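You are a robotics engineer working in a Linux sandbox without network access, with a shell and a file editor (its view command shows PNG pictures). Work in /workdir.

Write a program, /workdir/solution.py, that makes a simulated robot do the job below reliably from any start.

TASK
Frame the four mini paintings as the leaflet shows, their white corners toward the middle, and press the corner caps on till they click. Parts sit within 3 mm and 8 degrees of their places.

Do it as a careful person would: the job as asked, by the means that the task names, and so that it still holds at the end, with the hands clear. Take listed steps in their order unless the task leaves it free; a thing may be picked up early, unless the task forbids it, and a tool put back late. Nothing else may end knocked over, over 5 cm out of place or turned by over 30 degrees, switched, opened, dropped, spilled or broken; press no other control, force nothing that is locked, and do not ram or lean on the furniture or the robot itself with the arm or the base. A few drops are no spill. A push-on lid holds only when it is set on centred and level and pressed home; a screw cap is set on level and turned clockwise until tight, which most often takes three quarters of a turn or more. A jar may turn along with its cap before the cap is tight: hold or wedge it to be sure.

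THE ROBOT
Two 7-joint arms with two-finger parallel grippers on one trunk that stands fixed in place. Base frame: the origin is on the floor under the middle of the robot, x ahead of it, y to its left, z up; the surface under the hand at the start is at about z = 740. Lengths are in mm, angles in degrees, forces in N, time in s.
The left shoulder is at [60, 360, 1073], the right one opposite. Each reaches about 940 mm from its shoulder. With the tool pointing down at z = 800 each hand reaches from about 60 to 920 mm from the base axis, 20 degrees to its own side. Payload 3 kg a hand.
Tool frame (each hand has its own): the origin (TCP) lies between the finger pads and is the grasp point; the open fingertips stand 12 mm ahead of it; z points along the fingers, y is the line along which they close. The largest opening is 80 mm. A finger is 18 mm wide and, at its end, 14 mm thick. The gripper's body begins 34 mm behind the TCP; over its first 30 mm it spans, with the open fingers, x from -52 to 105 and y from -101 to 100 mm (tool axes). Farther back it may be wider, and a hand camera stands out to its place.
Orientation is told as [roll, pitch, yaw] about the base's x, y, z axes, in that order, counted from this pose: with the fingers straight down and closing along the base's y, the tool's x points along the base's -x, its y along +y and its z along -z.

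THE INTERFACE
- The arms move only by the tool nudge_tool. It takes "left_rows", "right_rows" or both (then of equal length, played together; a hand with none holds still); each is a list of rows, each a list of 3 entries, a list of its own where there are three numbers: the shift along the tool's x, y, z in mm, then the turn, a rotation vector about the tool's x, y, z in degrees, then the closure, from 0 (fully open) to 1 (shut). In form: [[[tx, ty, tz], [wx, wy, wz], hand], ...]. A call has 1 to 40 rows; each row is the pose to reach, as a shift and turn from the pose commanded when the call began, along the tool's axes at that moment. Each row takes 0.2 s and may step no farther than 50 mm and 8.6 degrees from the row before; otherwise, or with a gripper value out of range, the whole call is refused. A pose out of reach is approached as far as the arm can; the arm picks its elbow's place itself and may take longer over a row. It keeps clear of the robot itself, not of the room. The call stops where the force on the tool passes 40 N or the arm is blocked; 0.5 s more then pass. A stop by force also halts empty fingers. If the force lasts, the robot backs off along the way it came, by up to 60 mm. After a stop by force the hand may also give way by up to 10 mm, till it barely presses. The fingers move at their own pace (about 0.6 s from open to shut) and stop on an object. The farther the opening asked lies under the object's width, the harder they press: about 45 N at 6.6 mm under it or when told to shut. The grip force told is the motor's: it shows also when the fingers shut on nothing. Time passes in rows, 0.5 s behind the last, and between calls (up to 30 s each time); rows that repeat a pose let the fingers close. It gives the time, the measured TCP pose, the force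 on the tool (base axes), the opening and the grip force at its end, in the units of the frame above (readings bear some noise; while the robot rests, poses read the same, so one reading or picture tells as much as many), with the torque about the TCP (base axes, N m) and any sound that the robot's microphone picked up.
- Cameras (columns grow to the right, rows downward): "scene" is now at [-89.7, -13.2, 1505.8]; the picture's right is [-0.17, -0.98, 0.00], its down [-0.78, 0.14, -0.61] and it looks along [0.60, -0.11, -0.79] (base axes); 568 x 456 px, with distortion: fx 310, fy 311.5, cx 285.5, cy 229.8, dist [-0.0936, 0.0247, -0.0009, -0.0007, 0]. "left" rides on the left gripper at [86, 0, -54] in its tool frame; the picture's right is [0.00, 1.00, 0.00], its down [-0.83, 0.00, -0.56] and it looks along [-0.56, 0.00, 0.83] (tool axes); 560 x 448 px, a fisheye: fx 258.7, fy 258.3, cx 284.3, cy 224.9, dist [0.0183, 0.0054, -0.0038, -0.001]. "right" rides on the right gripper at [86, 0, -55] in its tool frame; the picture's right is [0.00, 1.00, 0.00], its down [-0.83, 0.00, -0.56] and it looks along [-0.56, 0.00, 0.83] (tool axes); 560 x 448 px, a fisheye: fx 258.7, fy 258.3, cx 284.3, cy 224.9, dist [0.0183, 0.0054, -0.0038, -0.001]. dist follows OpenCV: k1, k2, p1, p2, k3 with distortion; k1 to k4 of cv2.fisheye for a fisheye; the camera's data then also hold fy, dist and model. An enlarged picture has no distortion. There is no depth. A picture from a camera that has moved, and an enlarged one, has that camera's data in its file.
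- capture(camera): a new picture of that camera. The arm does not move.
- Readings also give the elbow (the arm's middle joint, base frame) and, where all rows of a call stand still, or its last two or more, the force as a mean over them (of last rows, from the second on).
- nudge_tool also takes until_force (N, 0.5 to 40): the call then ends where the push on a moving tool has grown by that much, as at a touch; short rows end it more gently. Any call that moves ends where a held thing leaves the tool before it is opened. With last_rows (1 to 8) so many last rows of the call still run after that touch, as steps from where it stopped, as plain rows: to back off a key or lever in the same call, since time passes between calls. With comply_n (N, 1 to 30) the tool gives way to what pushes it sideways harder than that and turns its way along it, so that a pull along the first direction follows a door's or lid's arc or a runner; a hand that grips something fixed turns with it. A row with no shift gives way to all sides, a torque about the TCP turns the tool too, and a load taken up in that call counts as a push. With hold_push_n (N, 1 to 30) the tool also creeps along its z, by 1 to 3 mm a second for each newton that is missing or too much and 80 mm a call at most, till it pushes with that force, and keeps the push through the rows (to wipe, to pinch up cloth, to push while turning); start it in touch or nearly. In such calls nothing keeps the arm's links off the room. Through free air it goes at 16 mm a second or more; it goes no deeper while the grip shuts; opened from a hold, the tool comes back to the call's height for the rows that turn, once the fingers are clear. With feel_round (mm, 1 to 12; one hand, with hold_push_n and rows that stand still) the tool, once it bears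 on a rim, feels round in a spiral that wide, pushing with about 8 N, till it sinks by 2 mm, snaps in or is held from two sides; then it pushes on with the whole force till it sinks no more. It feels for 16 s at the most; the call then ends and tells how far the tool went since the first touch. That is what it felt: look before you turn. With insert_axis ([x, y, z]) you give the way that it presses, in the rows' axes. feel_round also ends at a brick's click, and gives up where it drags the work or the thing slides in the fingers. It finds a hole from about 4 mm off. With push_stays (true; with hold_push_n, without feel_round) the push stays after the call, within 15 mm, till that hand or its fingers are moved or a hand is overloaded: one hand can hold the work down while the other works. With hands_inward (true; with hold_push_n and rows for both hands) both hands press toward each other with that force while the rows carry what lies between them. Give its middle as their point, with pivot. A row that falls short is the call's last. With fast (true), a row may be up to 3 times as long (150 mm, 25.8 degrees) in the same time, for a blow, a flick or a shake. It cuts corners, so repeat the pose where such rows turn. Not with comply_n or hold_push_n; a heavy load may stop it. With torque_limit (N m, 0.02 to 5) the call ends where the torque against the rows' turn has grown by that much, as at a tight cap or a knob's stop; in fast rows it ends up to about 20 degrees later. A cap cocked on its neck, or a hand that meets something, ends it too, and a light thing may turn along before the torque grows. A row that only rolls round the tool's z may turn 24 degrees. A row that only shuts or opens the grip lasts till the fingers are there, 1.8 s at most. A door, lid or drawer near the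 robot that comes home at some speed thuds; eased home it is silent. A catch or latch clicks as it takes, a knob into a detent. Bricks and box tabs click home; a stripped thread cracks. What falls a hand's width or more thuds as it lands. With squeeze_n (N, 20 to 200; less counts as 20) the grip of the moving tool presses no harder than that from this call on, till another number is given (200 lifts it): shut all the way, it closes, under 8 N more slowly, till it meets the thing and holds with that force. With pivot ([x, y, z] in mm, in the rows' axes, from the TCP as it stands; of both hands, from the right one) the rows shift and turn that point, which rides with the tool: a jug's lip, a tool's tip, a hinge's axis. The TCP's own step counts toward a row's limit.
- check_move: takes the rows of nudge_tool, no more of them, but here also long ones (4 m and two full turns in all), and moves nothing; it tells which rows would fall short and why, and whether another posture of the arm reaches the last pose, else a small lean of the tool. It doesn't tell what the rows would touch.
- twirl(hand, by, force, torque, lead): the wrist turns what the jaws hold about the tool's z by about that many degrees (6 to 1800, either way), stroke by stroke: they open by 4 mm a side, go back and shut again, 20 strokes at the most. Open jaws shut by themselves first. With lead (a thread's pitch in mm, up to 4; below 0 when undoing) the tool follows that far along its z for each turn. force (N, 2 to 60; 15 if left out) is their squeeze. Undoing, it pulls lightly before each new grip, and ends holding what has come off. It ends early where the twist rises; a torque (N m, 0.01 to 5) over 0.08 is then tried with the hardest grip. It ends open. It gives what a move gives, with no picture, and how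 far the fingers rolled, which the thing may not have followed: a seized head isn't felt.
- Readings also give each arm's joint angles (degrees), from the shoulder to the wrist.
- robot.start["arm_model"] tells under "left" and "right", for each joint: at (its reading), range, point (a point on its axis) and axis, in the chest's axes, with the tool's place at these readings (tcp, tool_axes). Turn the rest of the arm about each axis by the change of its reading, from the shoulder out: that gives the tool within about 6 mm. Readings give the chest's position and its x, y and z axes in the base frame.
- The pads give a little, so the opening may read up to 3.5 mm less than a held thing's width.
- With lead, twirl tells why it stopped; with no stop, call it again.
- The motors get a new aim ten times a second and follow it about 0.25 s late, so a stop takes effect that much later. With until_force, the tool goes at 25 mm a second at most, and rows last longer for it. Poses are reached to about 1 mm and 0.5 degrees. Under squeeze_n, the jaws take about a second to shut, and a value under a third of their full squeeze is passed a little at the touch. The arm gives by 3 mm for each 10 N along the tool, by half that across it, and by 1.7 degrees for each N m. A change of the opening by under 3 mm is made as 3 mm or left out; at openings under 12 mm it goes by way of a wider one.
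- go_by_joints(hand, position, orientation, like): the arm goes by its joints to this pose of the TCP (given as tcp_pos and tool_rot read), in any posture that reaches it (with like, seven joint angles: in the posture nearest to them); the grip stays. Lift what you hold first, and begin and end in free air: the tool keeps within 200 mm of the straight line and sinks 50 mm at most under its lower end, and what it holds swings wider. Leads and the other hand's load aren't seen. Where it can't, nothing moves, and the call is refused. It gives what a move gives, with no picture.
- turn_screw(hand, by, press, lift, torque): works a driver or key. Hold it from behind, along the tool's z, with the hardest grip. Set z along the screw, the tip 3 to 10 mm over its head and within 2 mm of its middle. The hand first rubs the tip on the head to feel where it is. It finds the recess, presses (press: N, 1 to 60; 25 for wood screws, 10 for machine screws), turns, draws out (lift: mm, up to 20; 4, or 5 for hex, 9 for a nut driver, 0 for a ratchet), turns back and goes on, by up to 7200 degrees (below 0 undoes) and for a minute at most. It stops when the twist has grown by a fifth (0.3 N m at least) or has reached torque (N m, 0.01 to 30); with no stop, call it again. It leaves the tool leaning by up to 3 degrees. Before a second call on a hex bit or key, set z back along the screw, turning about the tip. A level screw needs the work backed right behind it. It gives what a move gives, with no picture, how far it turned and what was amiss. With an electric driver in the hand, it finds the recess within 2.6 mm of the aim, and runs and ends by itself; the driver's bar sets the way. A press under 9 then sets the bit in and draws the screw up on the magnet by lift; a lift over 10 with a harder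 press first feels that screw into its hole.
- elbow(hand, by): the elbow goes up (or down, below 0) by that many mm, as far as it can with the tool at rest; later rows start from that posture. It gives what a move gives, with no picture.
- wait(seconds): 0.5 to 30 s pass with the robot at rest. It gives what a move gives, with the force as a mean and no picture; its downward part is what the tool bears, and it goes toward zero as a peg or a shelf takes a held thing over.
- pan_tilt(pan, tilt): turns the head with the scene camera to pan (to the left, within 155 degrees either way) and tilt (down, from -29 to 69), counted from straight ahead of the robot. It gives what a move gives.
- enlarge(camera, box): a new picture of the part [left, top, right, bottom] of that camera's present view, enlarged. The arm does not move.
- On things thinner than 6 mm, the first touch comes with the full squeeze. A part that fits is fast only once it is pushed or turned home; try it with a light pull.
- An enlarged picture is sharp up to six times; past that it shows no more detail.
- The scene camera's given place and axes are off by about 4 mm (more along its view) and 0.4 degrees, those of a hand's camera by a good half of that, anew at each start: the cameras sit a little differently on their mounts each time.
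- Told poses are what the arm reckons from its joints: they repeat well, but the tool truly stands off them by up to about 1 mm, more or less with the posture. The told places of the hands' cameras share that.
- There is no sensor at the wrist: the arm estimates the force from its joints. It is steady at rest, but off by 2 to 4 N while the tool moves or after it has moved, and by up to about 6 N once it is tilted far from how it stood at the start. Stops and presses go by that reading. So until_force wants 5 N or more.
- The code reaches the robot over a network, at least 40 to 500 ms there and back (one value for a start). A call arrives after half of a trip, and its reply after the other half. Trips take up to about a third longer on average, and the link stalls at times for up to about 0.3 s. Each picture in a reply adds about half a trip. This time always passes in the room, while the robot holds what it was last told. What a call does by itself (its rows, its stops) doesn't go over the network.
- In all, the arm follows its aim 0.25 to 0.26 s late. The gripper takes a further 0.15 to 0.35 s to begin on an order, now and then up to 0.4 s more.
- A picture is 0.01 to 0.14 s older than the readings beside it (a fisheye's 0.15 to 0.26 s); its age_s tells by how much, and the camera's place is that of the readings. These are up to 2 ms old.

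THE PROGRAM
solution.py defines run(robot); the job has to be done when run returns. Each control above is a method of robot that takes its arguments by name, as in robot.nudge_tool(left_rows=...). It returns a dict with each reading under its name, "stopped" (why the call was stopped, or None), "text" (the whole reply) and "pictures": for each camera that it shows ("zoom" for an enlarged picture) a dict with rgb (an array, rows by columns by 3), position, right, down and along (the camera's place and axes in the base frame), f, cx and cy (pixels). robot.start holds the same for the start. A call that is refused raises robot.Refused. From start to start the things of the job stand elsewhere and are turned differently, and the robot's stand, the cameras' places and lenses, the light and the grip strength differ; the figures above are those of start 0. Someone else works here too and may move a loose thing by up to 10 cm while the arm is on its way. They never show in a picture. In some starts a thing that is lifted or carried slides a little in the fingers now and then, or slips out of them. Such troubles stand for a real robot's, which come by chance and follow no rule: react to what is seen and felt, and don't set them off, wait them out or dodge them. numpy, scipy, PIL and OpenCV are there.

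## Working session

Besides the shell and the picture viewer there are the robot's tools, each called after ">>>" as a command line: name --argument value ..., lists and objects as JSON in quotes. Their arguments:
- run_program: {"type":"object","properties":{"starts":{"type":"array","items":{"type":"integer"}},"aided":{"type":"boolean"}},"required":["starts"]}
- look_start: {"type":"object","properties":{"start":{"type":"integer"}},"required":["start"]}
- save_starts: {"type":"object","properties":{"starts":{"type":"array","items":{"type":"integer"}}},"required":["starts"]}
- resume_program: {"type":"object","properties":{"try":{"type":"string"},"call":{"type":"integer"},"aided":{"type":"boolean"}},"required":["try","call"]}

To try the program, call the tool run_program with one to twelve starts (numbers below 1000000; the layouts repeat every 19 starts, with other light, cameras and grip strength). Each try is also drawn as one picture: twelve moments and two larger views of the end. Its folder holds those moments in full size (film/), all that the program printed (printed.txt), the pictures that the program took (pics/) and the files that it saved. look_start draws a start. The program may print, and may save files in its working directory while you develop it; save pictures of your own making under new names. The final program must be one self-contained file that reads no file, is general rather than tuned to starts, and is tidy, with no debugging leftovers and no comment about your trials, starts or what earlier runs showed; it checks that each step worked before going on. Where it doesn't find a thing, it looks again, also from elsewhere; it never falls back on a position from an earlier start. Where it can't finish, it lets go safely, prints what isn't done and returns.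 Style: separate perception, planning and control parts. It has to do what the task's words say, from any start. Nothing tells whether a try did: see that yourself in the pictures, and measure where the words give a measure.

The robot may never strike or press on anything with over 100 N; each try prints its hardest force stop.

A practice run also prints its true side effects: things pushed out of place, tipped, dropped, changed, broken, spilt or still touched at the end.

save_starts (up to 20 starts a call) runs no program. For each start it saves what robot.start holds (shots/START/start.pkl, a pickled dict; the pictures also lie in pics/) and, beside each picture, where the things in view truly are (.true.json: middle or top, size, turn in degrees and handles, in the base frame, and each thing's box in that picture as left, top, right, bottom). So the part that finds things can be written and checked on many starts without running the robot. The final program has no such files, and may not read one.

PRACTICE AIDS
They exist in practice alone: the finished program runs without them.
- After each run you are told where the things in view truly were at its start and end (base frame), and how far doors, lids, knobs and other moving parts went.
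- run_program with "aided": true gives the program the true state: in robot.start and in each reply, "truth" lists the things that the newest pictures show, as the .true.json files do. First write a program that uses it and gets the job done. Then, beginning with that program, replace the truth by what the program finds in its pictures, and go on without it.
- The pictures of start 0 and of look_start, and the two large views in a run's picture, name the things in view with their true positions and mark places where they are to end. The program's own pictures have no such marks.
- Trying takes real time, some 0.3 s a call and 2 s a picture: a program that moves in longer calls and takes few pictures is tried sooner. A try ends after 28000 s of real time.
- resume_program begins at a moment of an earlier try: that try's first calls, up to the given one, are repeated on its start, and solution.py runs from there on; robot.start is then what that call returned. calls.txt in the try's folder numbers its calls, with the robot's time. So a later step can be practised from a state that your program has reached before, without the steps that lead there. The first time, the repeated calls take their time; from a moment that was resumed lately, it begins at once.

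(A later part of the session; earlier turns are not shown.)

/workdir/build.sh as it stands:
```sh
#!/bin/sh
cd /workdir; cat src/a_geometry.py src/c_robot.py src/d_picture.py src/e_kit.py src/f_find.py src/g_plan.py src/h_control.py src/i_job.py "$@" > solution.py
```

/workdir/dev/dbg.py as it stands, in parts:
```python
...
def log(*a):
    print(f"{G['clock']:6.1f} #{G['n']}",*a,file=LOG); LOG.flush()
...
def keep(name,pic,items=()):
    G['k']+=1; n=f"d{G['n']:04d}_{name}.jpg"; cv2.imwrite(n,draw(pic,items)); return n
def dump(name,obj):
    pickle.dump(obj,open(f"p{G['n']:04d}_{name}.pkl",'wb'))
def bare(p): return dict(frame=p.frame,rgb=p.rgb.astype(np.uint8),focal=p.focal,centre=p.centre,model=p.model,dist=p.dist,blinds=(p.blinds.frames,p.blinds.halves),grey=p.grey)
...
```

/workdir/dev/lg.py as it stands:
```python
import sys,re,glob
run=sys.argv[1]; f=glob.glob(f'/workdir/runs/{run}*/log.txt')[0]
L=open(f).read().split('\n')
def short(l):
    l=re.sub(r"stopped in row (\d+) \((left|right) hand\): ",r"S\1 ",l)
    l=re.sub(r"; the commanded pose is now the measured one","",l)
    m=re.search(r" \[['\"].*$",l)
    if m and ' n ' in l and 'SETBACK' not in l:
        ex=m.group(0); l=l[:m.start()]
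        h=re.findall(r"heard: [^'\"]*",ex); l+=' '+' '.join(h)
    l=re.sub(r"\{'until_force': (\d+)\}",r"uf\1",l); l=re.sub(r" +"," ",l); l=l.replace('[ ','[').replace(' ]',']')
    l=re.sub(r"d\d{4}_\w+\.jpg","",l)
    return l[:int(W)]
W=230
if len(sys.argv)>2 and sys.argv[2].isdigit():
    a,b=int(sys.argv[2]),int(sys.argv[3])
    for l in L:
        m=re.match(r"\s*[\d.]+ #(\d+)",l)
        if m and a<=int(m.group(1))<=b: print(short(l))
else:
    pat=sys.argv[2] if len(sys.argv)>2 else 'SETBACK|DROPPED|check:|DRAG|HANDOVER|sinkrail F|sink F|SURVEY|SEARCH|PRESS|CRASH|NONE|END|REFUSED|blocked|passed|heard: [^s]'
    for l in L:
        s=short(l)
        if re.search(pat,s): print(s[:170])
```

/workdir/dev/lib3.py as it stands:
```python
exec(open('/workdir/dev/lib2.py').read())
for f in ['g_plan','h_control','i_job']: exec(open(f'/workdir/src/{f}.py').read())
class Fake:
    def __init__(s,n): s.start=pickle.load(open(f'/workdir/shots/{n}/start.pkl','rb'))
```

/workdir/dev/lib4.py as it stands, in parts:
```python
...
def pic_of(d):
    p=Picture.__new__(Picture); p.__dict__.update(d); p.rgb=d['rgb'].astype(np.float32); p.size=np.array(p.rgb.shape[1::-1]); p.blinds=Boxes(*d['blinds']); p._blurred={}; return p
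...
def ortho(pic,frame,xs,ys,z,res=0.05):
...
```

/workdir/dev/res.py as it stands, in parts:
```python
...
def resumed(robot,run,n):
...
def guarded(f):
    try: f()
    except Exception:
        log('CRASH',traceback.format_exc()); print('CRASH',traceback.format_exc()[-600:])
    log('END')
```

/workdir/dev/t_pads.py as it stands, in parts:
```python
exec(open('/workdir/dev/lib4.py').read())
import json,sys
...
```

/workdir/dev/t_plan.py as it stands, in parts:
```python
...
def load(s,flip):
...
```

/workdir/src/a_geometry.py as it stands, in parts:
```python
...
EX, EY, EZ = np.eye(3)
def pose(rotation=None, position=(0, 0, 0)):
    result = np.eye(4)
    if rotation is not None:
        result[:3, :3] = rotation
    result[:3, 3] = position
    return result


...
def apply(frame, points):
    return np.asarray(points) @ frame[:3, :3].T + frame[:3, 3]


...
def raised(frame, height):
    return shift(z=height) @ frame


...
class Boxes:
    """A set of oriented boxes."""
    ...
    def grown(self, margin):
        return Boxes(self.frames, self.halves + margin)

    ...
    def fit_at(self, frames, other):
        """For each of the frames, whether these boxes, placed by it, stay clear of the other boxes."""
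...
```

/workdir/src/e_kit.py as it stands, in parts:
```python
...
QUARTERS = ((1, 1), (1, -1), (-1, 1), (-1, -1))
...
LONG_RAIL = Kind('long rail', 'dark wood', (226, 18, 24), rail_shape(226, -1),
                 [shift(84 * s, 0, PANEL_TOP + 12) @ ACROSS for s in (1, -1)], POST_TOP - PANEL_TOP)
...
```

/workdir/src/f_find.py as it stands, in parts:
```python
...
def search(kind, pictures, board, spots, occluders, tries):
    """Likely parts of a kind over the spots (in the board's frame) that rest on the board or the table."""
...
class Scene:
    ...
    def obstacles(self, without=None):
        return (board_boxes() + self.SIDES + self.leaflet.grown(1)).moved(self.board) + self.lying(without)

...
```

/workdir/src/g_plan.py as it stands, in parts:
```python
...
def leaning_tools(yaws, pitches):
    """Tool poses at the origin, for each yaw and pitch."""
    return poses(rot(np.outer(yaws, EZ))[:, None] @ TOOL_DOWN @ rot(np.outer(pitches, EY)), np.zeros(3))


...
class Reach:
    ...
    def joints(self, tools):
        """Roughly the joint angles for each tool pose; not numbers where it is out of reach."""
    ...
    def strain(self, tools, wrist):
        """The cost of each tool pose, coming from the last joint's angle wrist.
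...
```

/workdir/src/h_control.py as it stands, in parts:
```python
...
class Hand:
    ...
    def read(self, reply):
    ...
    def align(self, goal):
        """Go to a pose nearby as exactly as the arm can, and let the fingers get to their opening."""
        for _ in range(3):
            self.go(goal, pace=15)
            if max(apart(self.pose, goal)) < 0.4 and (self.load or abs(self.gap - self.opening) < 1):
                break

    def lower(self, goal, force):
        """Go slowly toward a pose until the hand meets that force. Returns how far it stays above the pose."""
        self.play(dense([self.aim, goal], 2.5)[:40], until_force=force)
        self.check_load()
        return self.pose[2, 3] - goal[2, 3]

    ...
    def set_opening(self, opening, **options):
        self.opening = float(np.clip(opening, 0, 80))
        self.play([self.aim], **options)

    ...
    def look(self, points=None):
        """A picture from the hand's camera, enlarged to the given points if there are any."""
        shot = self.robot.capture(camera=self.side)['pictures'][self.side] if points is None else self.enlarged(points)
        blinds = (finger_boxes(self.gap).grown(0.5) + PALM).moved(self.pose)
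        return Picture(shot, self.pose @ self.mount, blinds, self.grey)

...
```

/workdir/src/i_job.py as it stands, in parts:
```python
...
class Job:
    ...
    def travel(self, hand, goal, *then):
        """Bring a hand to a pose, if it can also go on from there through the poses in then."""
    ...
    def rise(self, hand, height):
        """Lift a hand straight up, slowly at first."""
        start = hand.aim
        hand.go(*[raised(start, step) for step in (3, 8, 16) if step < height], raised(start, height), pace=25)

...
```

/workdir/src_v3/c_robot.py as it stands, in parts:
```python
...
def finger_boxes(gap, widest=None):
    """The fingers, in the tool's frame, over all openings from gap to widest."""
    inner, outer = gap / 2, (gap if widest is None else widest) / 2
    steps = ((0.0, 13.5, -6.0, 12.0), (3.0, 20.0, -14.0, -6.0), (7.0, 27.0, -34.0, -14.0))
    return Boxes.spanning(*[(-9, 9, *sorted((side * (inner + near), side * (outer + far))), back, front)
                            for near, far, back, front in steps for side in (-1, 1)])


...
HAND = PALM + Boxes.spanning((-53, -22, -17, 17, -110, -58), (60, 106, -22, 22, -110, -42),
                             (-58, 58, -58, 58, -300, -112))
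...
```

```bash
cd /workdir && python3 dev/lg.py 016_start43 446 625 | grep -v "anchor" | sed -E 's/ q \[[^]]*\]//' | grep -vE " n 2 to" | cut -c1-160
```

```text
 742.8 #447 l n 5 to [563.9 -185.6 801.5] err [-0.2 -0.5 -0.2] 0.4 F [1.3, 0.4, 0.4] gap 17.4 
 745.8 #448 l n 10 to [563.9 -185.6 778.5] err [-0.3 -0.5 5.7] 0.2 F [0.2, -0.3, 1.2] gap 17.4 uf6 S10 TOUCH 
 747.3 #449 l n 1 to [563.6 -186.1 784.2] err [0.1 0.1 0.] 0.1 F [0.3, -0.1, 1.3] gap 30.4 
 749.4 #450 l n 6 to [563.6 -186.1 829.2] err [0.3 0.4 0.4] 0.1 F [1.0, -1.1, 0.4] gap 30.4 
 749.4 #450 FETCH short rail [-36.2 -256.5 12.] y30 t0
 749.4 #450 first l c1.1 p-0 r0 w18/38 g[0. 0. 10.] fit [0. -104. 21.] y-0 t0
 751.2 #454 examine 0.85 [-34.9 -255.4 12.6] y30 t0 moved [1.3 1.1 0.6]  | true short rail d[-0.6 -0.4 -0.6] y30.0 t0
 751.2 #454 first l c1.0 p0 r0 w18/38 g[0. 0. 10.] fit [0. -104. 21.] y-0 t0
 754.3 #457 examine 0.80 [-34.8 -255.5 12.9] y30 t0 moved [0.1 -0.1 0.3]  | true short rail d[-0.5 -0.6 -0.3] y30.0 t0
 754.3 #457 first l c1.0 p0 r0 w18/38 g[0. 0. 10.] fit [0. -104. 21.] y-0 t0
 761.9 #461 l n 10 to [564.5 -185.6 779.7] err [0.5 -0.5 -0.1] 0.3 F [0.2, -0.4, 0.1] gap 38.4 uf8 
 763.4 #462 l n 1 to [564.7 -185.8 779.7] err [0.3 -0.5 0.3] 0.3 F [0.8, -0.5, 0.7] gap 17.4 {'squeeze_n': 45} 
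 765.4 #463 l n 5 to [564.8 -186. 809.8] err [-0.2 0.1 0.4] 0.2 F [-0.1, 0.5, -1.5] gap 0.0 S5 the held thing left the tool 
 765.4 #463 SETBACK the part has slipped ['fetch', 'take', 'rise', 'go', 'check_load']
 767.3 #464 l n 5 to [564.6 -185.9 810.2] err [0. 0. -0.1] 0.0 F [-0.1, 0.6, -1.6] gap 0.0 
 768.8 #465 l n 3 to [564.6 -185.9 830.8] err [0.1 -0.2 0.2] 0.0 F [-0.5, -0.9, -1.4] gap 0.0 
 768.8 #465 SEARCH NEAR
 768.8 #466 found short rail 0.28 [-3.1 -235.8 12.1] y29 t0 | true short rail d[31.8 18. -0.9] y29.0 t0
 774.5 #468 l n 6 to [571.7 -178.3 922.5] err [-0.4 -0.5 -0.3] 0.1 F [0.7, 0.7, 0.3] gap 80.0 
 774.5 #469 found short rail 0.27 [-34.7 -254.8 11.9] y29 t4 | true short rail d[-0.4 -0.5 -1.2] y29.0 t0
 783.6 #471 l n 19 to [544.1 -170.7 881.7] err [0.4 -0.3 -0.] 0.2 F [-0.1, -0.6, 1.7] gap 80.0 
 783.6 #472 found short rail 0.44 [-35.2 -253.8 12.9] y-151 t2 | true short rail d[-0.6 -0.2 -0.] y29.0 t0
 783.6 #472 FETCH short rail [-35.2 -253.8 12.9] y-151 t2
 783.6 #472 first l c2.1 p-0 r2 w18/38 g[-0. 0. 10.] fit [0. -104. 21.] y180 t0
 794.4 #474 l n 17 to [564.3 -183.9 850.] err [0.2 0.1 -0.5] 0.1 F [0.7, 0.3, 0.6] gap 37.6 
 794.4 #476 examine 0.85 [-35.1 -254.6 12.6] y-151 t2 moved [0.1 -0.7 -0.3]  | true short rail d[-0.5 -0.5 -0.6] y29.0 t0
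 794.4 #476 first l c1.0 p-0 r2 w18/38 g[-0. 0. 10.] fit [0. -104. 21.] y180 t0
 797.4 #479 examine 0.83 [-35.1 -254.7 12.8] y-151 t2 moved [-0.1 -0.1 0.2]  | true short rail d[-0.5 -0.6 -0.4] y29.0 t0
 797.4 #479 first l c1.0 p-0 r2 w18/38 g[-0. 0. 10.] fit [0. -104. 21.] y180 t0
 805.1 #483 l n 10 to [564.3 -184.3 779.6] err [0.3 -0.1 -0.9] 0.3 F [0.9, 0.4, 1.6] gap 37.6 uf8 
 806.6 #484 l n 1 to [564.4 -184.3 779.2] err [0.1 -0.1 -0.3] 0.2 F [0.8, 0.6, 1.7] gap 17.4 {'squeeze_n': 45} 
 808.4 #485 l n 5 to [564.5 -184.4 809.1] err [-0.6 -0.1 0.1] 0.1 F [2.0, 1.1, 0.6] gap 17.4 
 808.4 #485 next l c0.9 p-0 r2 w18/18 g[-0.2 0. 9.1] fit [0. -104. 21.] y180 t0
 811.7 #487 l n 10 to [600.2 -8. 820.9] err [0.4 0.4 0.4] 0.2 F [0.5, 0.0, -0.1] gap 17.4 
 811.7 #489 grip 0.82 slid [-0.2 0. -0.1] [0. 0.4 0.2] | true short rail d[-0.8 -0.6 0.3] y0.0 t2
 811.7 #490 post 0.71 [-0.1 -1.4 -0.] 
 811.7 #490 sight board [0.2 -0. 0.4] target [0.1 -1.4 0.1] sup 0.45 
 815.1 #491 l n 3 to [600.5 -35.4 820.9] err [0.2 -0.3 -0.2] 0.3 F [1.1, 1.0, 0.4] gap 17.4 
 820.7 #495 l n 4 to [600.5 -35.4 801.4] err [0.1 0.3 -0.5] 0.2 F [-0.4, 1.2, -0.8] gap 17.4 uf7 
 820.7 #495 sink True [0.1 0.3 -0.5]
 822.9 #496 l n 5 to [600.5 -38.8 801.2] err [0.4 3.2 -0.4] 0.1 F [-0.5, 1.1, 0.3] gap 17.4 uf6 S5 TOUCH 
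 824.9 #497 l n 8 to [600.9 -35.6 782.9] err [-0.2 -0.2 13.4] 0.3 F [-0.8, 2.0, 1.5] gap 17.4 uf8 S5 TOUCH 
 829.0 #498 l n 16 to [600.7 -36.8 796.3] err [0. 1. -2.1] 0.1 F [-4.8, 5.5, 11.5] gap 17.4 {'hold_push_n': 12} 
 829.0 #498 sinkrail False [0.2 -0.4 7.3]
 830.9 #499 l n 5 to [600.7 -35.8 820.9] err [-0.1 -0.8 -4.2] 0.4 F [0.1, -0.9, -1.7] gap 17.4 
 832.2 #500 next l c0.6 p-0 r0 w18/18 g[-0.5 -0. 9.] fit [0. -104. 21.] y180 t0
 833.9 #504 grip 0.77 slid [0. -0.1 -0.9] [-0.1 3.2 -0.1] | true short rail d[-0.5 0.2 1.3] y0.0 t4
 833.9 #505 post 0.72 [0.6 -1.3 0.] 
 833.9 #505 sight board [-0.3 0.3 0.3] target [0.2 -0.9 0.6] sup 0.44 
 837.3 #506 l n 3 to [601.1 -34.9 820.9] err [0.3 -0.3 -0.4] 0.3 F [1.1, 0.9, 0.9] gap 17.4 
 840.3 #508 l n 4 to [601.1 -34.9 801.4] err [-0.2 -0.2 0.6] 0.3 F [0.8, 0.5, -0.1] gap 17.4 uf7 
 840.3 #508 sink True [-0.2 -0.2 0.6]
 842.2 #509 l n 5 to [601. -38.5 801.6] err [0.4 2.7 -0.1] 0.2 F [-1.7, 3.9, 2.0] gap 17.4 uf6 
 843.9 #510 l n 8 to [601.4 -35.8 782.9] err [-0.1 0.1 15.4] 0.2 F [-1.7, 2.9, 3.0] gap 17.4 uf8 S4 TOUCH 
 848.0 #511 l n 16 to [601.3 -36.7 798.3] err [0. 0.7 -1.6] 0.5 F [-4.4, 9.9, 12.1] gap 17.4 {'hold_push_n': 12} 
 848.0 #511 sinkrail False [0.2 -1.1 9.8]
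 849.9 #512 l n 5 to [601.3 -36. 820.9] err [-1. -3.8 -4.8] 0.6 F [-1.2, 1.6, 0.3] gap 17.4 
 851.2 #513 next l c0.7 p-3 r0 w18/18 g[-0.9 0.1 8.1] fit [0. -104. 21.] y180 t0
 852.9 #517 grip 0.83 slid [0.3 -0. 0.1] [-0. 1.2 0.3] | true short rail d[-1.1 -0.2 0.5] y0.0 t1
 852.9 #518 post 0.72 [0.5 -1.3 0.] 
 852.9 #518 sight board [-0.2 -0.4 -0.6] target [0.2 -1.6 -0.5] sup 0.46 
 856.3 #519 l n 3 to [600.7 -35.5 820.2] err [0. 0.4 0.4] 0.2 F [-0.3, 0.1, 0.1] gap 17.4 
 862.0 #523 l n 4 to [600.7 -35.5 800.7] err [-0.1 0. -0.6] 0.3 F [2.3, 1.1, 0.8] gap 17.4 uf7 
 862.0 #523 sink True [-0.1 0. -0.6]
 863.8 #524 l n 5 to [600.6 -39. 800.4] err [0.2 3.2 -0.3] 0.0 F [1.8, 1.8, 1.8] gap 17.4 uf6 S5 TOUCH 
 866.4 #525 l n 8 to [600.8 -35.8 782.2] err [0.5 0.2 8.2] 0.4 F [0.0, 0.5, 3.8] gap 17.4 uf8 S8 TOUCH 
 870.4 #526 l n 16 to [601.3 -36.6 790.4] err [0.3 0.8 -0.4] 0.4 F [-1.3, 4.9, 12.5] gap 17.4 {'hold_push_n': 12} 
 870.4 #526 sinkrail False [0.9 -0.3 3.8]
 872.3 #527 l n 5 to [601.6 -35.8 820.2] err [-1.4 -1.2 -6.4] 0.5 F [-0.3, -0.2, -1.2] gap 17.4 
 873.7 #528 next l c4.9 p-4 r0 w18/18 g[-0.7 0.1 8.1] down [-36. -256. 12.5] y-150 t0
 873.7 #528 SETDOWN
 876.8 #530 l n 9 to [564. -185.8 799.5] err [0.3 -0.4 -0.8] 0.3 F [0.1, 0.4, 0.1] gap 17.4 
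 879.6 #531 l n 10 to [564. -185.8 776.5] err [0.8 -0.1 4.9] 0.4 F [-0.5, 0.9, 3.1] gap 17.4 uf6 S10 TOUCH 
 881.1 #532 l n 1 to [564.8 -185.9 781.4] err [0.1 0.1 0.] 0.1 F [-0.5, 0.9, 2.5] gap 30.4 
 883.2 #533 l n 6 to [564.8 -185.9 826.4] err [-0.4 -0.2 0.] 0.1 F [2.2, 0.6, 0.1] gap 30.4 
 883.2 #533 FETCH short rail [-35.1 -256.1 12.] y-150 t0
 883.2 #533 first l c1.0 p-0 r0 w18/38 g[-0. 0. 10.] fit [0. -104. 21.] y180 t0
 885.0 #537 examine 0.85 [-36. -256.1 12.5] y-150 t0 moved [-0.9 0. 0.6]  | true short rail d[-1.1 -0.3 -0.5] y30.0 t0
 885.0 #537 first l c1.1 p0 r0 w18/38 g[-0. 0. 10.] fit [0. -104. 21.] y180 t0
 888.1 #540 examine 0.83 [-36. -256.1 12.5] y-150 t0 moved [0. -0.1 -0.]  | true short rail d[-1. -0.3 -0.6] y30.0 t0
 888.1 #540 first l c1.1 p0 r0 w18/38 g[-0. 0. 10.] fit [0. -104. 21.] y180 t0
 893.0 #542 l n 10 to [564. -186.4 779.4] err [-0.4 0.1 -0.] 0.4 F [2.7, 0.5, 1.8] gap 38.4 uf8 
 894.6 #543 l n 1 to [563.8 -186.3 779.4] err [0.2 0. 0.5] 0.3 F [2.3, -1.1, 0.4] gap 17.4 {'squeeze_n': 45} 
 896.5 #544 l n 5 to [563.9 -186.3 809.6] err [-0.1 0. -0.1] 0.2 F [0.5, -1.6, -1.4] gap 17.4 
 896.5 #544 next l c0.9 p0 r0 w18/18 g[0.3 0. 10.] fit [0. -104. 21.] y180 t0
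 899.7 #546 l n 10 to [600.1 -8.3 821.9] err [0. 0.5 -0.5] 0.2 F [-0.5, 1.0, 0.9] gap 17.4 
 899.7 #548 grip 0.80 slid [-0.6 -0.1 0.] [-0.1 -0. -0.1] | true short rail d[-1.2 0.3 -0.6] y0.0 t0
 899.7 #549 post 0.71 [0. -1.4 -0.] 
 899.7 #549 sight board [-0.5 0.3 0.5] target [-0.4 -1.2 0.1] sup 0.43 
 903.1 #550 l n 3 to [600.2 -35.6 822.] err [-0.3 0.1 -0.2] 0.2 F [0.2, 0.2, -0.3] gap 17.4 
 908.7 #554 l n 4 to [600.2 -35.6 802.5] err [-0.3 0. -0.5] 0.1 F [-0.2, -1.2, -0.8] gap 17.4 uf7 
 908.7 #554 sink True [-0.3 0. -0.5]
 910.7 #555 l n 5 to [600.1 -39.1 802.3] err [0.3 3.1 -0.5] 0.1 F [0.2, -0.1, 0.0] gap 17.4 uf6 S5 TOUCH 
 913.4 #556 l n 8 to [600.4 -36. 784.] err [0.4 0.3 5.1] 0.2 F [0.6, -1.4, 0.6] gap 17.4 uf8 S8 TOUCH 
 913.4 #556 sinkrail True [0.6 -0.1 1.1]
 914.9 #557 l n 1 to [600.8 -35.7 789.1] err [-0.8 -0.2 0.1] 0.0 F [0.5, -1.7, 0.2] gap 21.4 
 917.0 #558 l n 6 to [600.5 -35.8 849.1] err [-0.4 -0.2 -0.5] 0.0 F [0.8, -0.3, 0.9] gap 21.4 
 917.0 #560 seated 0.86 [-0.1 0. 1.2] [0.1 -0.3 -0.]  | true short rail d[-0.2 -0.5 0.2] y0.0 t0
 917.0 #560 PLACED short rail [0. -104. 21.] y-0 t0
 917.0 #560 FETCH short rail [82.8 -392.1 -8.6] y4 t90
 917.0 #560 first r c6.7 p0 r0 w24/31 g[-39.3 7. 0.] hand [20. -0.1 270.] y140 t45
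 926.9 #562 l n 20 to [600. 580. 1077.3] err [1.1 -0. 0.8] 0.1 F [1.0, -0.2, 0.4] gap 21.4 
 932.1 #564 r n 15 to [642.5 -325. 825.8] err [-0. -0.6 -0.2] 0.3 F [1.2, 1.6, 2.8] gap 30.6 
 932.1 #566 examine 0.80 [84.5 -391.9 -8.6] y4 t90 moved [1.7 0.3 0.]  | true short rail d[1. 0.2 -0.5] y-176.0 t90
 932.1 #566 first r c5.4 p-0 r0 w24/31 g[-39.3 7. 0.] hand [21.2 -0.2 270.] y140 t45
 936.4 #569 examine 0.76 [84.8 -392. -8.3] y4 t90 moved [0.3 -0.1 0.2]  | true short rail d[1.3 0.1 -0.3] y-176.0 t90
 936.4 #569 first r c5.4 p-0 r0 w24/31 g[-39.3 7. 0.] hand [21.2 -0.2 270.] y140 t45
 944.9 #573 r n 10 to [644.1 -324.7 755.6] err [0.5 0.2 0.3] 0.3 F [-0.1, 1.9, 2.2] gap 30.6 uf8 
 946.5 #574 r n 1 to [644.3 -324.6 755.7] err [0.3 0.1 0.4] 0.2 F [0.1, 2.0, 2.1] gap 23.4 {'squeeze_n': 45} 
 948.3 #575 r n 5 to [644.4 -324.6 785.9] err [-0.3 -0.4 -0.9] 0.0 F [-1.0, 0.9, -0.6] gap 23.4 
 948.3 #575 next r c4.5 p-0 r0 w24/24 g[-38.8 7.3 0.] hand [21.2 -0.2 270.] y140 t45
 948.3 #575 HANDOVER
 954.5 #577 r n 24 to [646.4 41. 1032.1] err [0.9 0.2 -0.4] 0.1 F [-0.6, -0.1, -0.3] gap 23.4 
 956.5 #578 elbow {'hand': 'right', 'by': 200}
 961.7 #580 l n 17 to [642.9 116.3 1076.2] err [-0.5 -0.4 -1.2] 0.2 F [1.2, -1.5, 0.3] gap 42.4 
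 964.1 #582 l n 4 to [627.3 96.5 1051.4] err [-0.4 -0. 0.4] 0.2 F [2.3, -1.5, -0.4] gap 42.4 
 969.8 #585 l n 11 to [615.8 83.2 1033.7] err [0.4 -0.4 -0.1] 0.2 F [1.4, -1.1, -0.2] gap 42.4 uf8 
 971.8 #586 l n 1 to [615.9 83. 1033.7] err [0.4 0.1 -0.1] 0.1 F [1.1, -1.1, 0.0] gap 17.4 {'squeeze_n': 45} 
 973.4 #587 r n 1 to [646.8 41.1 1032.] err [0.4 0.1 -0.2] 0.1 F [-0.3, 0.4, 1.4] gap 48.4 
 975.3 #588 r n 5 to [615.1 3.3 1081.4] err [0.2 0.2 0.1] 0.1 F [-0.1, 0.3, 0.6] gap 48.4 
 979.6 #590 r n 15 to [600. -439.8 1077.] err [0.1 -0.4 0.7] 0.2 F [-0.7, 0.0, 1.9] gap 48.4 
 979.6 #590 next l c1.0 p0 r45 w18/18 g[13.1 0. 10.] fit [0. 104. 21.] y180 t0
 983.5 #592 l n 13 to [585.7 148.2 822.] err [-0. 1.1 0.1] 0.3 F [0.5, 0.1, 2.2] gap 17.4 
 983.5 #594 grip 0.76 slid [-0.6 -0.1 0.2] [-0.1 -0.3 0.3] | true short rail d[0.4 0.2 -0.] y0.0 t1
 983.5 #595 post 0.88 [0.3 0.2 -0.] 
 983.5 #595 sight board [1.4 -1.1 0.4] target [2. -1. 0.8] sup 0.65 
 987.0 #596 l n 3 to [587.3 173.1 823.2] err [0.1 0.6 -0.4] 0.4 F [1.2, -0.7, 0.7] gap 17.4 
 992.5 #600 l n 4 to [587.3 173.1 803.7] err [0.4 -0.4 0.8] 0.4 F [1.5, -2.1, 0.6] gap 17.4 uf7 
 992.5 #600 sink True [0.4 -0.4 0.8]
 994.5 #601 l n 5 to [587.5 176.5 804.] err [-0.2 -1.7 0.6] 0.2 F [1.5, -6.0, 2.0] gap 17.4 uf6 
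 997.3 #602 l n 8 to [587.3 174.8 785.2] err [0.1 0.2 3.7] 0.5 F [0.1, -3.3, 0.5] gap 17.4 uf8 S8 TOUCH 
 997.3 #602 sinkrail True [0.1 1.9 -0.3]
 998.8 #603 l n 1 to [587.4 175. 788.9] err [-0.4 1.5 -0.2] 0.5 F [0.8, -0.8, 0.2] gap 21.4 
1000.9 #604 l n 6 to [587. 176.5 848.7] err [-0.2 0. -0.3] 0.1 F [0.5, -0.5, -0.6] gap 21.4 
1000.9 #606 seated 0.69 [-0.5 1.4 -0.1] [-1.2 -0.3 -0.1]  | true short rail d[-0.7 -0.5 -0.3] y0.0 t0
1000.9 #606 PLACED short rail [0. 104. 21.] y-0 t0
1000.9 #606 FETCH cap [-61.5 -192.7 6.7] y120 t0
1000.9 #606 first l c1.3 p0 r0 w15/35 g[-0. 0. 7.7] fit [-84. -104. 39.8] y180 t0
1006.7 #608 l n 12 to [538.3 -123.5 841.9] err [1.5 -0.2 1.2] 0.6 F [0.7, -0.9, 1.1] gap 35.4 
1006.7 #610 examine 0.82 [-61.8 -191.1 7.1] y120 t0 moved [-0.3 1.5 0.4]  | true corner cap d[-0.1 0.1 -1.1] y52.0 t0
1006.7 #610 first l c0.5 p-0 r0 w15/35 g[-0. 0. 7.7] fit [-84. -104. 39.8] y180 t0
1010.3 #613 examine 0.78 [-62.5 -191. 8.5] y120 t0 moved [-0.7 0.1 1.4]  | true corner cap d[-0.8 0.2 0.3] y52.0 t0
1010.3 #613 first l c0.5 p-0 r0 w15/35 g[-0. 0. 7.7] fit [-84. -104. 39.8] y180 t0
1016.2 #615 l n 10 to [537.2 -121.8 773.] err [-0. 0.4 -0.1] 0.1 F [0.7, -0.1, 1.2] gap 35.4 uf8 
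1018.1 #616 l n 1 to [537.2 -121.6 773.] err [-0. 0.3 -0.2] 0.1 F [1.0, 0.2, 1.4] gap 13.8 {'squeeze_n': 30} 
1020.0 #617 l n 5 to [537.2 -121.5 802.9] err [-0.2 -0. -0.5] 0.0 F [1.0, 0.8, -2.0] gap 13.8 
1020.0 #617 next l c0.2 p0 r0 w15/15 g[0.1 0. 7.6] fit [-84. -104. 39.8] y180 t0
1022.4 #619 l n 6 to [515.7 -34.7 826.1] err [-0. -0.2 -0.2] 0.1 F [0.6, 0.1, -0.7] gap 13.8 
1022.4 #621 grip 0.41 slid [-0.1 -0. 0.2] [0. 0.1 0.] | true corner cap d[-0. 0.1 0.] y67.0 t0
1022.4 #621 post 0.77 [0.4 0.1 -0.] 
1022.4 #621 sight board [0.5 0.3 0.5] target [1. 0.7 1.1] sup 0.64 
1030.3 #625 l n 7 to [516.6 -34. 801.5] err [0. -0.1 5.7] 0.4 F [0.7, 1.5, 1.5] gap 13.8 uf7 S7 TOUCH 
1030.3 #625 sink True [0. -0.1 1.7]
```

```bash
cd /workdir && python3 - <<'E'
import re,glob
for f in sorted(glob.glob('runs/*/log.txt')):
    r=f.split('/')[-2]
    if r[:3]<'008': continue
    L=open(f).read().split('\n'); kind=None; out=[]
    for i,l in enumerate(L):
        m=re.search(r'FETCH ([a-z ]+) \[',l)
        if m: kind=m.group(1)[0]
        m=re.search(r'sinkrail (\w+) \[([^\]]*)\]',l)
        if m:
            rub='hold_push_n' in L[i-1] and 'feel' not in L[i-1]
            z=float(m.group(2).split()[2])
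            pre=''
            if rub: pre='(%s)'%(round(float(re.search(r'err \[([^\]]*)\]',L[i-2]).group(1).split()[2])-4,1))
            out.append(f"{kind}{pre}{z:.1f}{'' if m.group(1)=='True' else '!'}")
    if out: print(r,' '.join(out))
E
cat dev/res.py
```

```text
009_start10 l0.9 l0.4 s0.4 s0.3
009_start14 l1.0 l-0.3 s0.5 s(10.4)10.3! s(5.2)0.2 s0.3
009_start3 l0.7 l0.3 s0.8 s0.1
009_start8 l0.5 l-0.8 s0.2
012_start8 s-0.2
013_start3 l0.3
014_start46 l0.7 l0.4 s0.1 s0.9
014_start51 l0.8 l0.7 s-0.4 s-0.8
014_start53 l0.6 l1.2 s0.3 s-0.5
015_start38 l1.3 l-0.1 s-0.8 s0.0
015_start39 l0.5 l-0.1 s0.8 s0.5
015_start40 l0.7 l0.6 s0.7 s0.8
015_start42 l1.3 l-0.6 s(12.6)8.1! s(6.5)6.4! s(8.4)5.7! s0.1 s1.4
016_start43 l2.8 l(3.5)3.4! l2.3 s(7.4)7.3! s(12.3)8.1! s(10.3)7.6! s(9.4)7.3! s(11.4)9.8! s(4.2)3.8! s1.1 s-0.3
016_start44 l0.7 l0.0 s0.4 s-1.0
016_start45 l0.2 l0.7 s0.4 s1.6

import glob
def resumed(robot,run,n):
    st=pickle.load(open(glob.glob(f'/workdir/runs/{run}/p{n:04d}_state.pkl')[0],'rb')); s=int(run.split('start')[1])
    P=Proxy(robot); 
    f=f'/workdir/shots/{s}/start.pkl'
    P.start=pickle.load(open(f,'rb')); G['n']=n
    job=G['job']=Job(P); sc=job.scene; sc.board=st['board']; sc.surveyed_board=st.get('datum',st['board']); sc.leaflet=Boxes(*st['leaflet']); BY={k.name:k for k in KINDS}
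    for name,fr,score,place,held,det,sb in st['parts']:
        k=BY[name]; sc.parts.append(Part(k,fr,score,None if place is None else [p for p in k.places if np.allclose(p,place)][0],held,det,0))
    for h,d in zip(job.hands,st['hands']):
        h.reach.failed=d.pop('failed'); l=d.pop('load'); h.__dict__.update(d); h.pad_pictures=[0]*4
    return job
def guarded(f):
    try: f()
    except Exception:
        log('CRASH',traceback.format_exc()); print('CRASH',traceback.format_exc()[-600:])
    log('END')
```

>>> save_starts --starts '[42,43,47]'

```text
shots/42: start.pkl, pics/000_scene.true.json, pics/000_right.true.json, pics/000_left.true.json
shots/43: start.pkl, pics/000_scene.true.json, pics/000_right.true.json, pics/000_left.true.json
shots/47: start.pkl, pics/000_scene.true.json, pics/000_right.true.json, pics/000_left.true.json
```

```bash
cd /workdir && sed -i 's/h.pad_pictures=\[0\]\*4/h.calibrated=True/' dev/res.py && cat > dev/x1.py <<'E'

def corners(job,hand,tag):
    sc=job.scene
    for s,t in QUARTERS:
        p=apply(sc.board,(84*s,104*t,21))
        hand.opening=80.0
        best=None
        for tool in leaning_tools(np.arange(0,360,30),[28]):
            tool=tool.copy(); tool[:3,3]=0
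            cam=tool@hand.mount
            tool[:3,3]=p+150*EZ-cam[:3,3]
            c=hand.reach.strain(tool[None],hand.joints[6])[0]
            if (HAND+finger_boxes(80)).grown(8).fit_at(tool[None],sc.obstacles()).all() and (best is None or c<best[0]): best=(c,tool)
        job.travel(hand,best[1])
        pic=hand.look(Boxes(pose(None,p),(14,14,4)).corners())
        dump(f'corner_{tag}',(s,t,bare(pic),sc.board)); keep(f'corner_{tag}',pic)
def run(robot):
    job=resumed(robot,'016_start43',378)
    guarded(lambda: corners(job,job.hands[0],'a'))
E
./build.sh dev/dbg.py dev/res.py dev/x1.py; grep -n "" runs/016_start43/calls.txt | sed -n 376,381p
```

```text
376:376 636.0 s nudge_tool
377:377 636.4 s enlarge
378:378 637.0 s capture
379:379 637.8 s check_move
380:380 641.9 s nudge_tool
381:381 642.3 s capture
```

>>> resume_program --try "016_start43" --call 378 --aided true

```text
start 43: the program ran to its end; ended at 652 s after 12 calls; force stops 0; side effects: none; picture: runs/018_start43/film.png
truly, at the start (base frame, mm): spacer block middle [550.0, 249.0, 768.0], turned 5.0 degrees; teal mini painting middle [526.0, -308.0, 761.0], turned 54.0 degrees; spacer block middle [449.0, -184.0, 768.0], turned 172.0 degrees; pink mini painting middle [711.0, 266.0, 766.0], turned -105.0 degrees; spacer block middle [427.0, 291.0, 768.0], turned 32.0 degrees; blue mini painting middle [719.0, -123.0, 766.0], turned 4.0 degrees; spacer block middle [717.0, -221.0, 768.0], turned -119.0 degrees; gold mini painting middle [615.0, 260.0, 766.0], turned -90.0 degrees; long rail middle [585.0, 340.0, 770.0], turned 0.0 degrees; short rail middle [585.0, -200.0, 770.0], turned 0.0 degrees; long rail middle [583.0, 443.0, 766.0], turned 21.0 degrees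; short rail middle [682.0, -322.0, 749.0], turned -176.0 degrees; corner cap middle [475.0, 145.0, 765.0], turned 100.0 degrees; corner cap middle [741.0, 158.0, 765.0], turned 75.0 degrees; corner cap middle [416.0, -62.0, 747.0], turned -23.0 degrees; corner cap middle [441.0, -97.0, 765.0], turned 52.0 degrees
truly, at the end (base frame, mm): teal mini painting middle [633.0, 115.0, 783.0], turned -91.0 degrees; pink mini painting middle [635.0, 25.0, 783.0], turned -90.0 degrees; blue mini painting middle [565.0, 27.0, 783.0], turned -90.0 degrees; gold mini painting middle [567.0, 115.0, 783.0], turned -90.0 degrees; long rail middle [516.0, 70.0, 779.0], turned -90.0 degrees; short rail middle [585.0, -200.0, 770.0], turned 0.0 degrees; long rail middle [685.0, 70.0, 779.0], turned -90.0 degrees; short rail middle [682.0, -322.0, 749.0], turned -176.0 degrees; corner cap middle [475.0, 145.0, 765.0], turned 100.0 degrees; corner cap middle [537.0, -121.0, 765.0], turned 52.0 degrees; corner cap middle [416.0, -62.0, 747.0], turned -23.0 degrees; corner cap middle [441.0, -97.0, 765.0], turned 52.0 degrees; framing board middle [585.0, 70.0, 752.0], turned -90.0 degrees; frame back panel middle [612.0, 70.0, 778.0], turned -90.0 degrees; floater frame leaflet middle [905.0, -18.0, 873.0], turned -85.0 degrees
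```

```bash
cd /workdir; cat > /tmp/t3.py <<'E'
exec(open('/workdir/dev/lib4.py').read())
import sys
ims=[]
for f in sorted(glob.glob(f'/workdir/runs/{sys.argv[1]}*/p*_corner_*.pkl')):
    s,t,p,board=pickle.load(open(f,'rb')); p=pic_of(p)
    im=ortho(p,board,(84*s-14,84*s+14),(104*t-14,104*t+14),21,res=0.055)
    cv2.putText(im,f'{s},{t} '+f[-5],(200,60),0,0.8,(0,255,0),2); ims.append(cv2.resize(im,(500,500)))
rows=[np.hstack(ims[i:i+4]) for i in range(0,len(ims),4)]
cv2.imwrite('/workdir/v/corners.png',np.vstack(rows))
E
python3 /tmp/t3.py 018
```

```text
(no output)
```

View /workdir/v/corners.png

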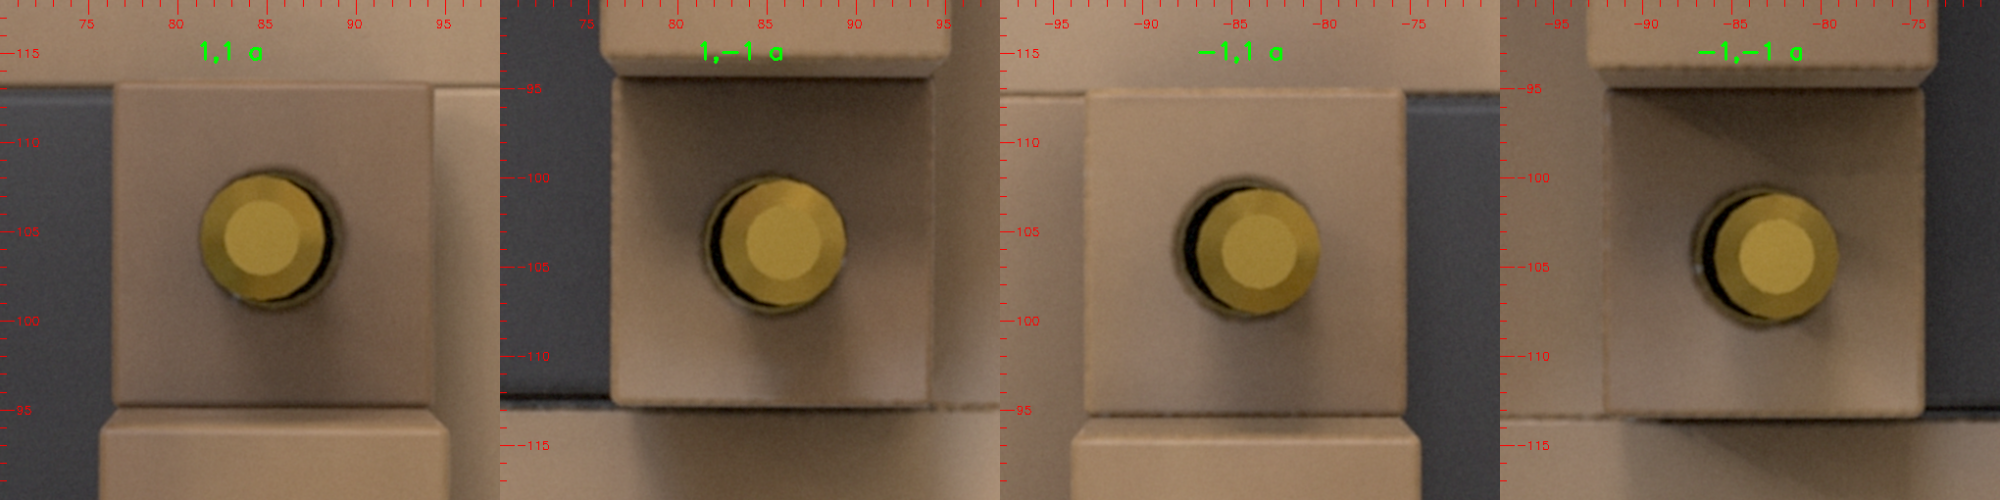

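```bash
cd /workdir && cat > dev/x2.py <<'E'

def corners(job,hand,tag,which):
    sc=job.scene
    for s,t in which:
        p=apply(sc.board,(84*s,104*t,21))
        hand.opening=80.0
        best=None
        for tool in leaning_tools(np.arange(0,360,30),[28]):
            tool=tool.copy(); tool[:3,3]=0
            cam=tool@hand.mount
            tool[:3,3]=p+150*EZ-cam[:3,3]
            c=hand.reach.strain(tool[None],hand.joints[6])[0]
            if (HAND+finger_boxes(80)).grown(8).fit_at(tool[None],sc.obstacles()).all() and (best is None or c<best[0]): best=(c,tool)
        job.travel(hand,best[1])
        pic=hand.look(Boxes(pose(None,p),(14,14,4)).corners())
        dump(f'corner_{tag}',(s,t,bare(pic),sc.board))
def raw(job,hand,offs,closures,**kw):
    R=hand.pose[:3,:3]
    rows=[[(R.T@np.array(o,float)).tolist(),[0,0,0],c] for o,c in zip(offs,closures)]
    o=job.robot.nudge_tool(left_rows=rows,**kw); hand.read(o); hand.aim=hand.pose
    log('RAW',offs[-1],closures[-1],o['left_tcp_pos'],o['left_tool_rot'],'F',o['left_contact_force'],'T',o['left_ft_torque'],o['left_finger_gap'],o['stopped'])
def exp(job):
    hand=job.hands[0]; sc=job.scene
    rail=[p for p in sc.parts if p.kind is LONG_RAIL and p.frame[0,3]>sc.board[0,3]][0]
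    tool=raised(hand.aim,-62)
    log('tool',tool.round(2))
    hand.opening=21.5
    hand.align(raised(tool,25)); hand.lower(tool,8)
    hand.set_opening(0,squeeze_n=45)
    raw(job,hand,[(0,0,0)]*3,[1]*3)
    for k in range(4): raw(job,hand,[(1,0,0)]*3,[1]*3)
    raw(job,hand,[(0,0,0)]*3,[1]*3)
    raw(job,hand,[(0,0,0)]*3,[1]*3)
    raw(job,hand,[(0,0,0)]*1,[1-24/80])
    raw(job,hand,[(0,0,0)]*3,[1-24/80]*3)
    hand.opening=24
    hand.align(tool); job.rise(hand,60)
    corners(job,hand,'b',[(1,1),(1,-1)])
def run(robot):
    job=resumed(robot,'016_start43',378)
    guarded(lambda: exp(job))
E
./build.sh dev/dbg.py dev/res.py dev/x2.py
```

```text
(no output)
```

>>> resume_program --try "016_start43" --call 378 --aided true

```text
start 43: the program ran to its end; ended at 674 s after 25 calls; force stops 0; side effects: none; picture: runs/019_start43/film.png
truly, at the start (base frame, mm): spacer block middle [550.0, 249.0, 768.0], turned 5.0 degrees; teal mini painting middle [526.0, -308.0, 761.0], turned 54.0 degrees; spacer block middle [449.0, -184.0, 768.0], turned 172.0 degrees; pink mini painting middle [711.0, 266.0, 766.0], turned -105.0 degrees; spacer block middle [427.0, 291.0, 768.0], turned 32.0 degrees; blue mini painting middle [719.0, -123.0, 766.0], turned 4.0 degrees; spacer block middle [717.0, -221.0, 768.0], turned -119.0 degrees; gold mini painting middle [615.0, 260.0, 766.0], turned -90.0 degrees; long rail middle [585.0, 340.0, 770.0], turned 0.0 degrees; short rail middle [585.0, -200.0, 770.0], turned 0.0 degrees; long rail middle [583.0, 443.0, 766.0], turned 21.0 degrees; short rail middle [682.0, -322.0, 749.0], turned -176.0 degrees; corner cap middle [475.0, 145.0, 765.0], turned 100.0 degrees; corner cap middle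 [741.0, 158.0, 765.0], turned 75.0 degrees; corner cap middle [416.0, -62.0, 747.0], turned -23.0 degrees; corner cap middle [441.0, -97.0, 765.0], turned 52.0 degrees
truly, at the end (base frame, mm): teal mini painting middle [634.0, 115.0, 783.0], turned -91.0 degrees; pink mini painting middle [635.0, 25.0, 783.0], turned -90.0 degrees; blue mini painting middle [566.0, 27.0, 783.0], turned -90.0 degrees; gold mini painting middle [568.0, 115.0, 783.0], turned -90.0 degrees; long rail middle [516.0, 70.0, 779.0], turned -90.0 degrees; short rail middle [585.0, -200.0, 770.0], turned 0.0 degrees; long rail middle [685.0, 70.0, 779.0], turned -90.0 degrees; short rail middle [682.0, -322.0, 749.0], turned -176.0 degrees; corner cap middle [475.0, 145.0, 765.0], turned 100.0 degrees; corner cap middle [538.0, -121.0, 765.0], turned 52.0 degrees; corner cap middle [416.0, -62.0, 747.0], turned -23.0 degrees; corner cap middle [441.0, -97.0, 765.0], turned 52.0 degrees; frame back panel middle [613.0, 70.0, 778.0], turned -90.0 degrees; framing board middle [585.0, 70.0, 752.0], turned -90.0 degrees; floater frame leaflet middle [905.0, -18.0, 873.0], turned -85.0 degrees
```

```bash
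cd /workdir; r=$(ls runs | tail -1); cut -c1-220 runs/$r/log.txt; python3 /tmp/t3.py $r
```

```text
   0.0 #378 tool [[  0.    1.    0.  685.2]
 [  0.9  -0.    0.4  83.5]
 [  0.4   0.   -0.9 789.8]
 [  0.    0.    0.    1. ]]
 639.4 #379       l n 4 to [685.2  83.5 814.7] err [ 0.4 -0.2 -0.2] 0.2 F [0.8, 1.0, 1.9] gap 21.4 q [ 21  49   9  83 -29  62 -46]   
 640.7 #380       l n 2 to [685.2  83.5 814.7] err [ 0.5 -0.2  0.1] 0.2 F [0.8, 1.0, 1.9] gap 21.4 q [ 21  49   9  83 -29  62 -46]   
 641.9 #381       l n 2 to [685.2  83.5 814.7] err [-0.1 -0.2 -0.1] 0.4 F [0.0, 0.9, 0.8] gap 21.4 q [ 21  49   9  83 -29  62 -46]   
 644.8 #382       l n 10 to [685.2  83.5 789.7] err [0.4 0.1 0.1] 0.1 F [1.0, 2.2, 0.3] gap 21.4 q [ 21  51   9  82 -30  60 -45] {'until_force': 8}  
 646.4 #383       l n 1 to [685.4  83.5 789.8] err [-0.3 -0.1 -0.2] 0.1 F [-0.2, 1.8, 0.3] gap 17.4 q [ 21  51   9  82 -30  60 -45] {'squeeze_n': 45}  
 647.9 #384 RAW (0, 0, 0) 1 [685.1, 83.4, 789.6] [0.0, 20.7, -90.4] F [-0.4, 1.7, 0.2] T [-0.16, -0.17, 0.4] 17.4 None
 649.4 #385 RAW (1, 0, 0) 1 [685.2, 83.4, 789.6] [0.0, 20.7, -90.4] F [-2.4, 2.0, 0.6] T [-0.14, -0.13, 0.43] 17.4 None
 650.9 #386 RAW (1, 0, 0) 1 [685.4, 83.4, 789.6] [-0.1, 20.7, -90.5] F [-5.2, 2.5, 1.5] T [-0.16, -0.08, 0.44] 17.4 None
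 652.3 #387 RAW (1, 0, 0) 1 [685.5, 83.4, 789.6] [-0.3, 20.7, -90.5] F [-8.7, 3.2, 2.4] T [-0.16, -0.07, 0.45] 17.4 None
 653.9 #388 RAW (1, 0, 0) 1 [685.5, 83.3, 789.6] [-0.4, 20.7, -90.5] F [-11.9, 3.7, 3.4] T [-0.16, -0.04, 0.46] 17.4 None
 655.3 #389 RAW (0, 0, 0) 1 [685.5, 83.3, 789.6] [-0.4, 20.7, -90.5] F [-11.9, 3.5, 3.3] T [-0.15, -0.04, 0.47] 17.4 None
 656.8 #390 RAW (0, 0, 0) 1 [685.6, 83.2, 789.6] [-0.4, 20.7, -90.5] F [-11.8, 3.6, 3.2] T [-0.16, -0.03, 0.47] 17.4 None
 659.4 #391 RAW (0, 0, 0) 0.7 [685.5, 83.2, 789.7] [-0.4, 20.7, -90.5] F [1.5, 1.6, -0.1] T [-0.02, -0.18, 0.42] 24.4 None
 660.9 #392 RAW (0, 0, 0) 0.7 [685.5, 83.2, 789.7] [-0.4, 20.7, -90.5] F [1.4, 1.6, -0.2] T [-0.02, -0.18, 0.42] 24.4 None
 662.2 #393       l n 2 to [685.2  83.5 789.7] err [ 3.5  0.2 -0. ] 0.5 F [-1.9, -0.7, 0.7] gap 24.6 q [ 21  52   9  82 -30  60 -45]   
 663.6 #394       l n 2 to [685.2  83.5 789.7] err [ 0.6 -0.3  0.4] 0.1 F [0.6, -0.1, 1.3] gap 24.4 q [ 21  51   9  82 -30  60 -45]   
 664.8 #395       l n 2 to [685.2  83.5 789.7] err [ 0.5 -0.2  0.2] 0.1 F [0.6, -0.1, 1.4] gap 24.4 q [ 21  51   9  82 -30  60 -45]   
 666.1 #396       l n 2 to [685.2  83.5 789.7] err [0.4 0.9 0.1] 0.1 F [0.3, 1.1, 2.3] gap 24.4 q [ 21  51   9  82 -30  60 -45]   
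 668.2 #397       l n 6 to [685.4  83.9 849.8] err [-0.3  0.1  0.3] 0.1 F [1.7, 0.4, 1.5] gap 24.4 q [ 20  45  10  84 -28  64 -47]   
 669.9 #399       l n 2 to [682.  124.7 834. ] err [-0.3  0.4 -0.5] 0.2 F [0.4, 0.2, 1.9] gap 80.0 q [ 22  45   7  86 -32  66 -45]   
 673.7 #402       l n 9 to [657.2 -76.  834. ] err [ 0.  -0.4  0. ] 0.3 F [0.1, 1.0, 1.0] gap 80.0 q [ 35  57  11  67 -40  69 -59]   
 673.7 #403 END
```

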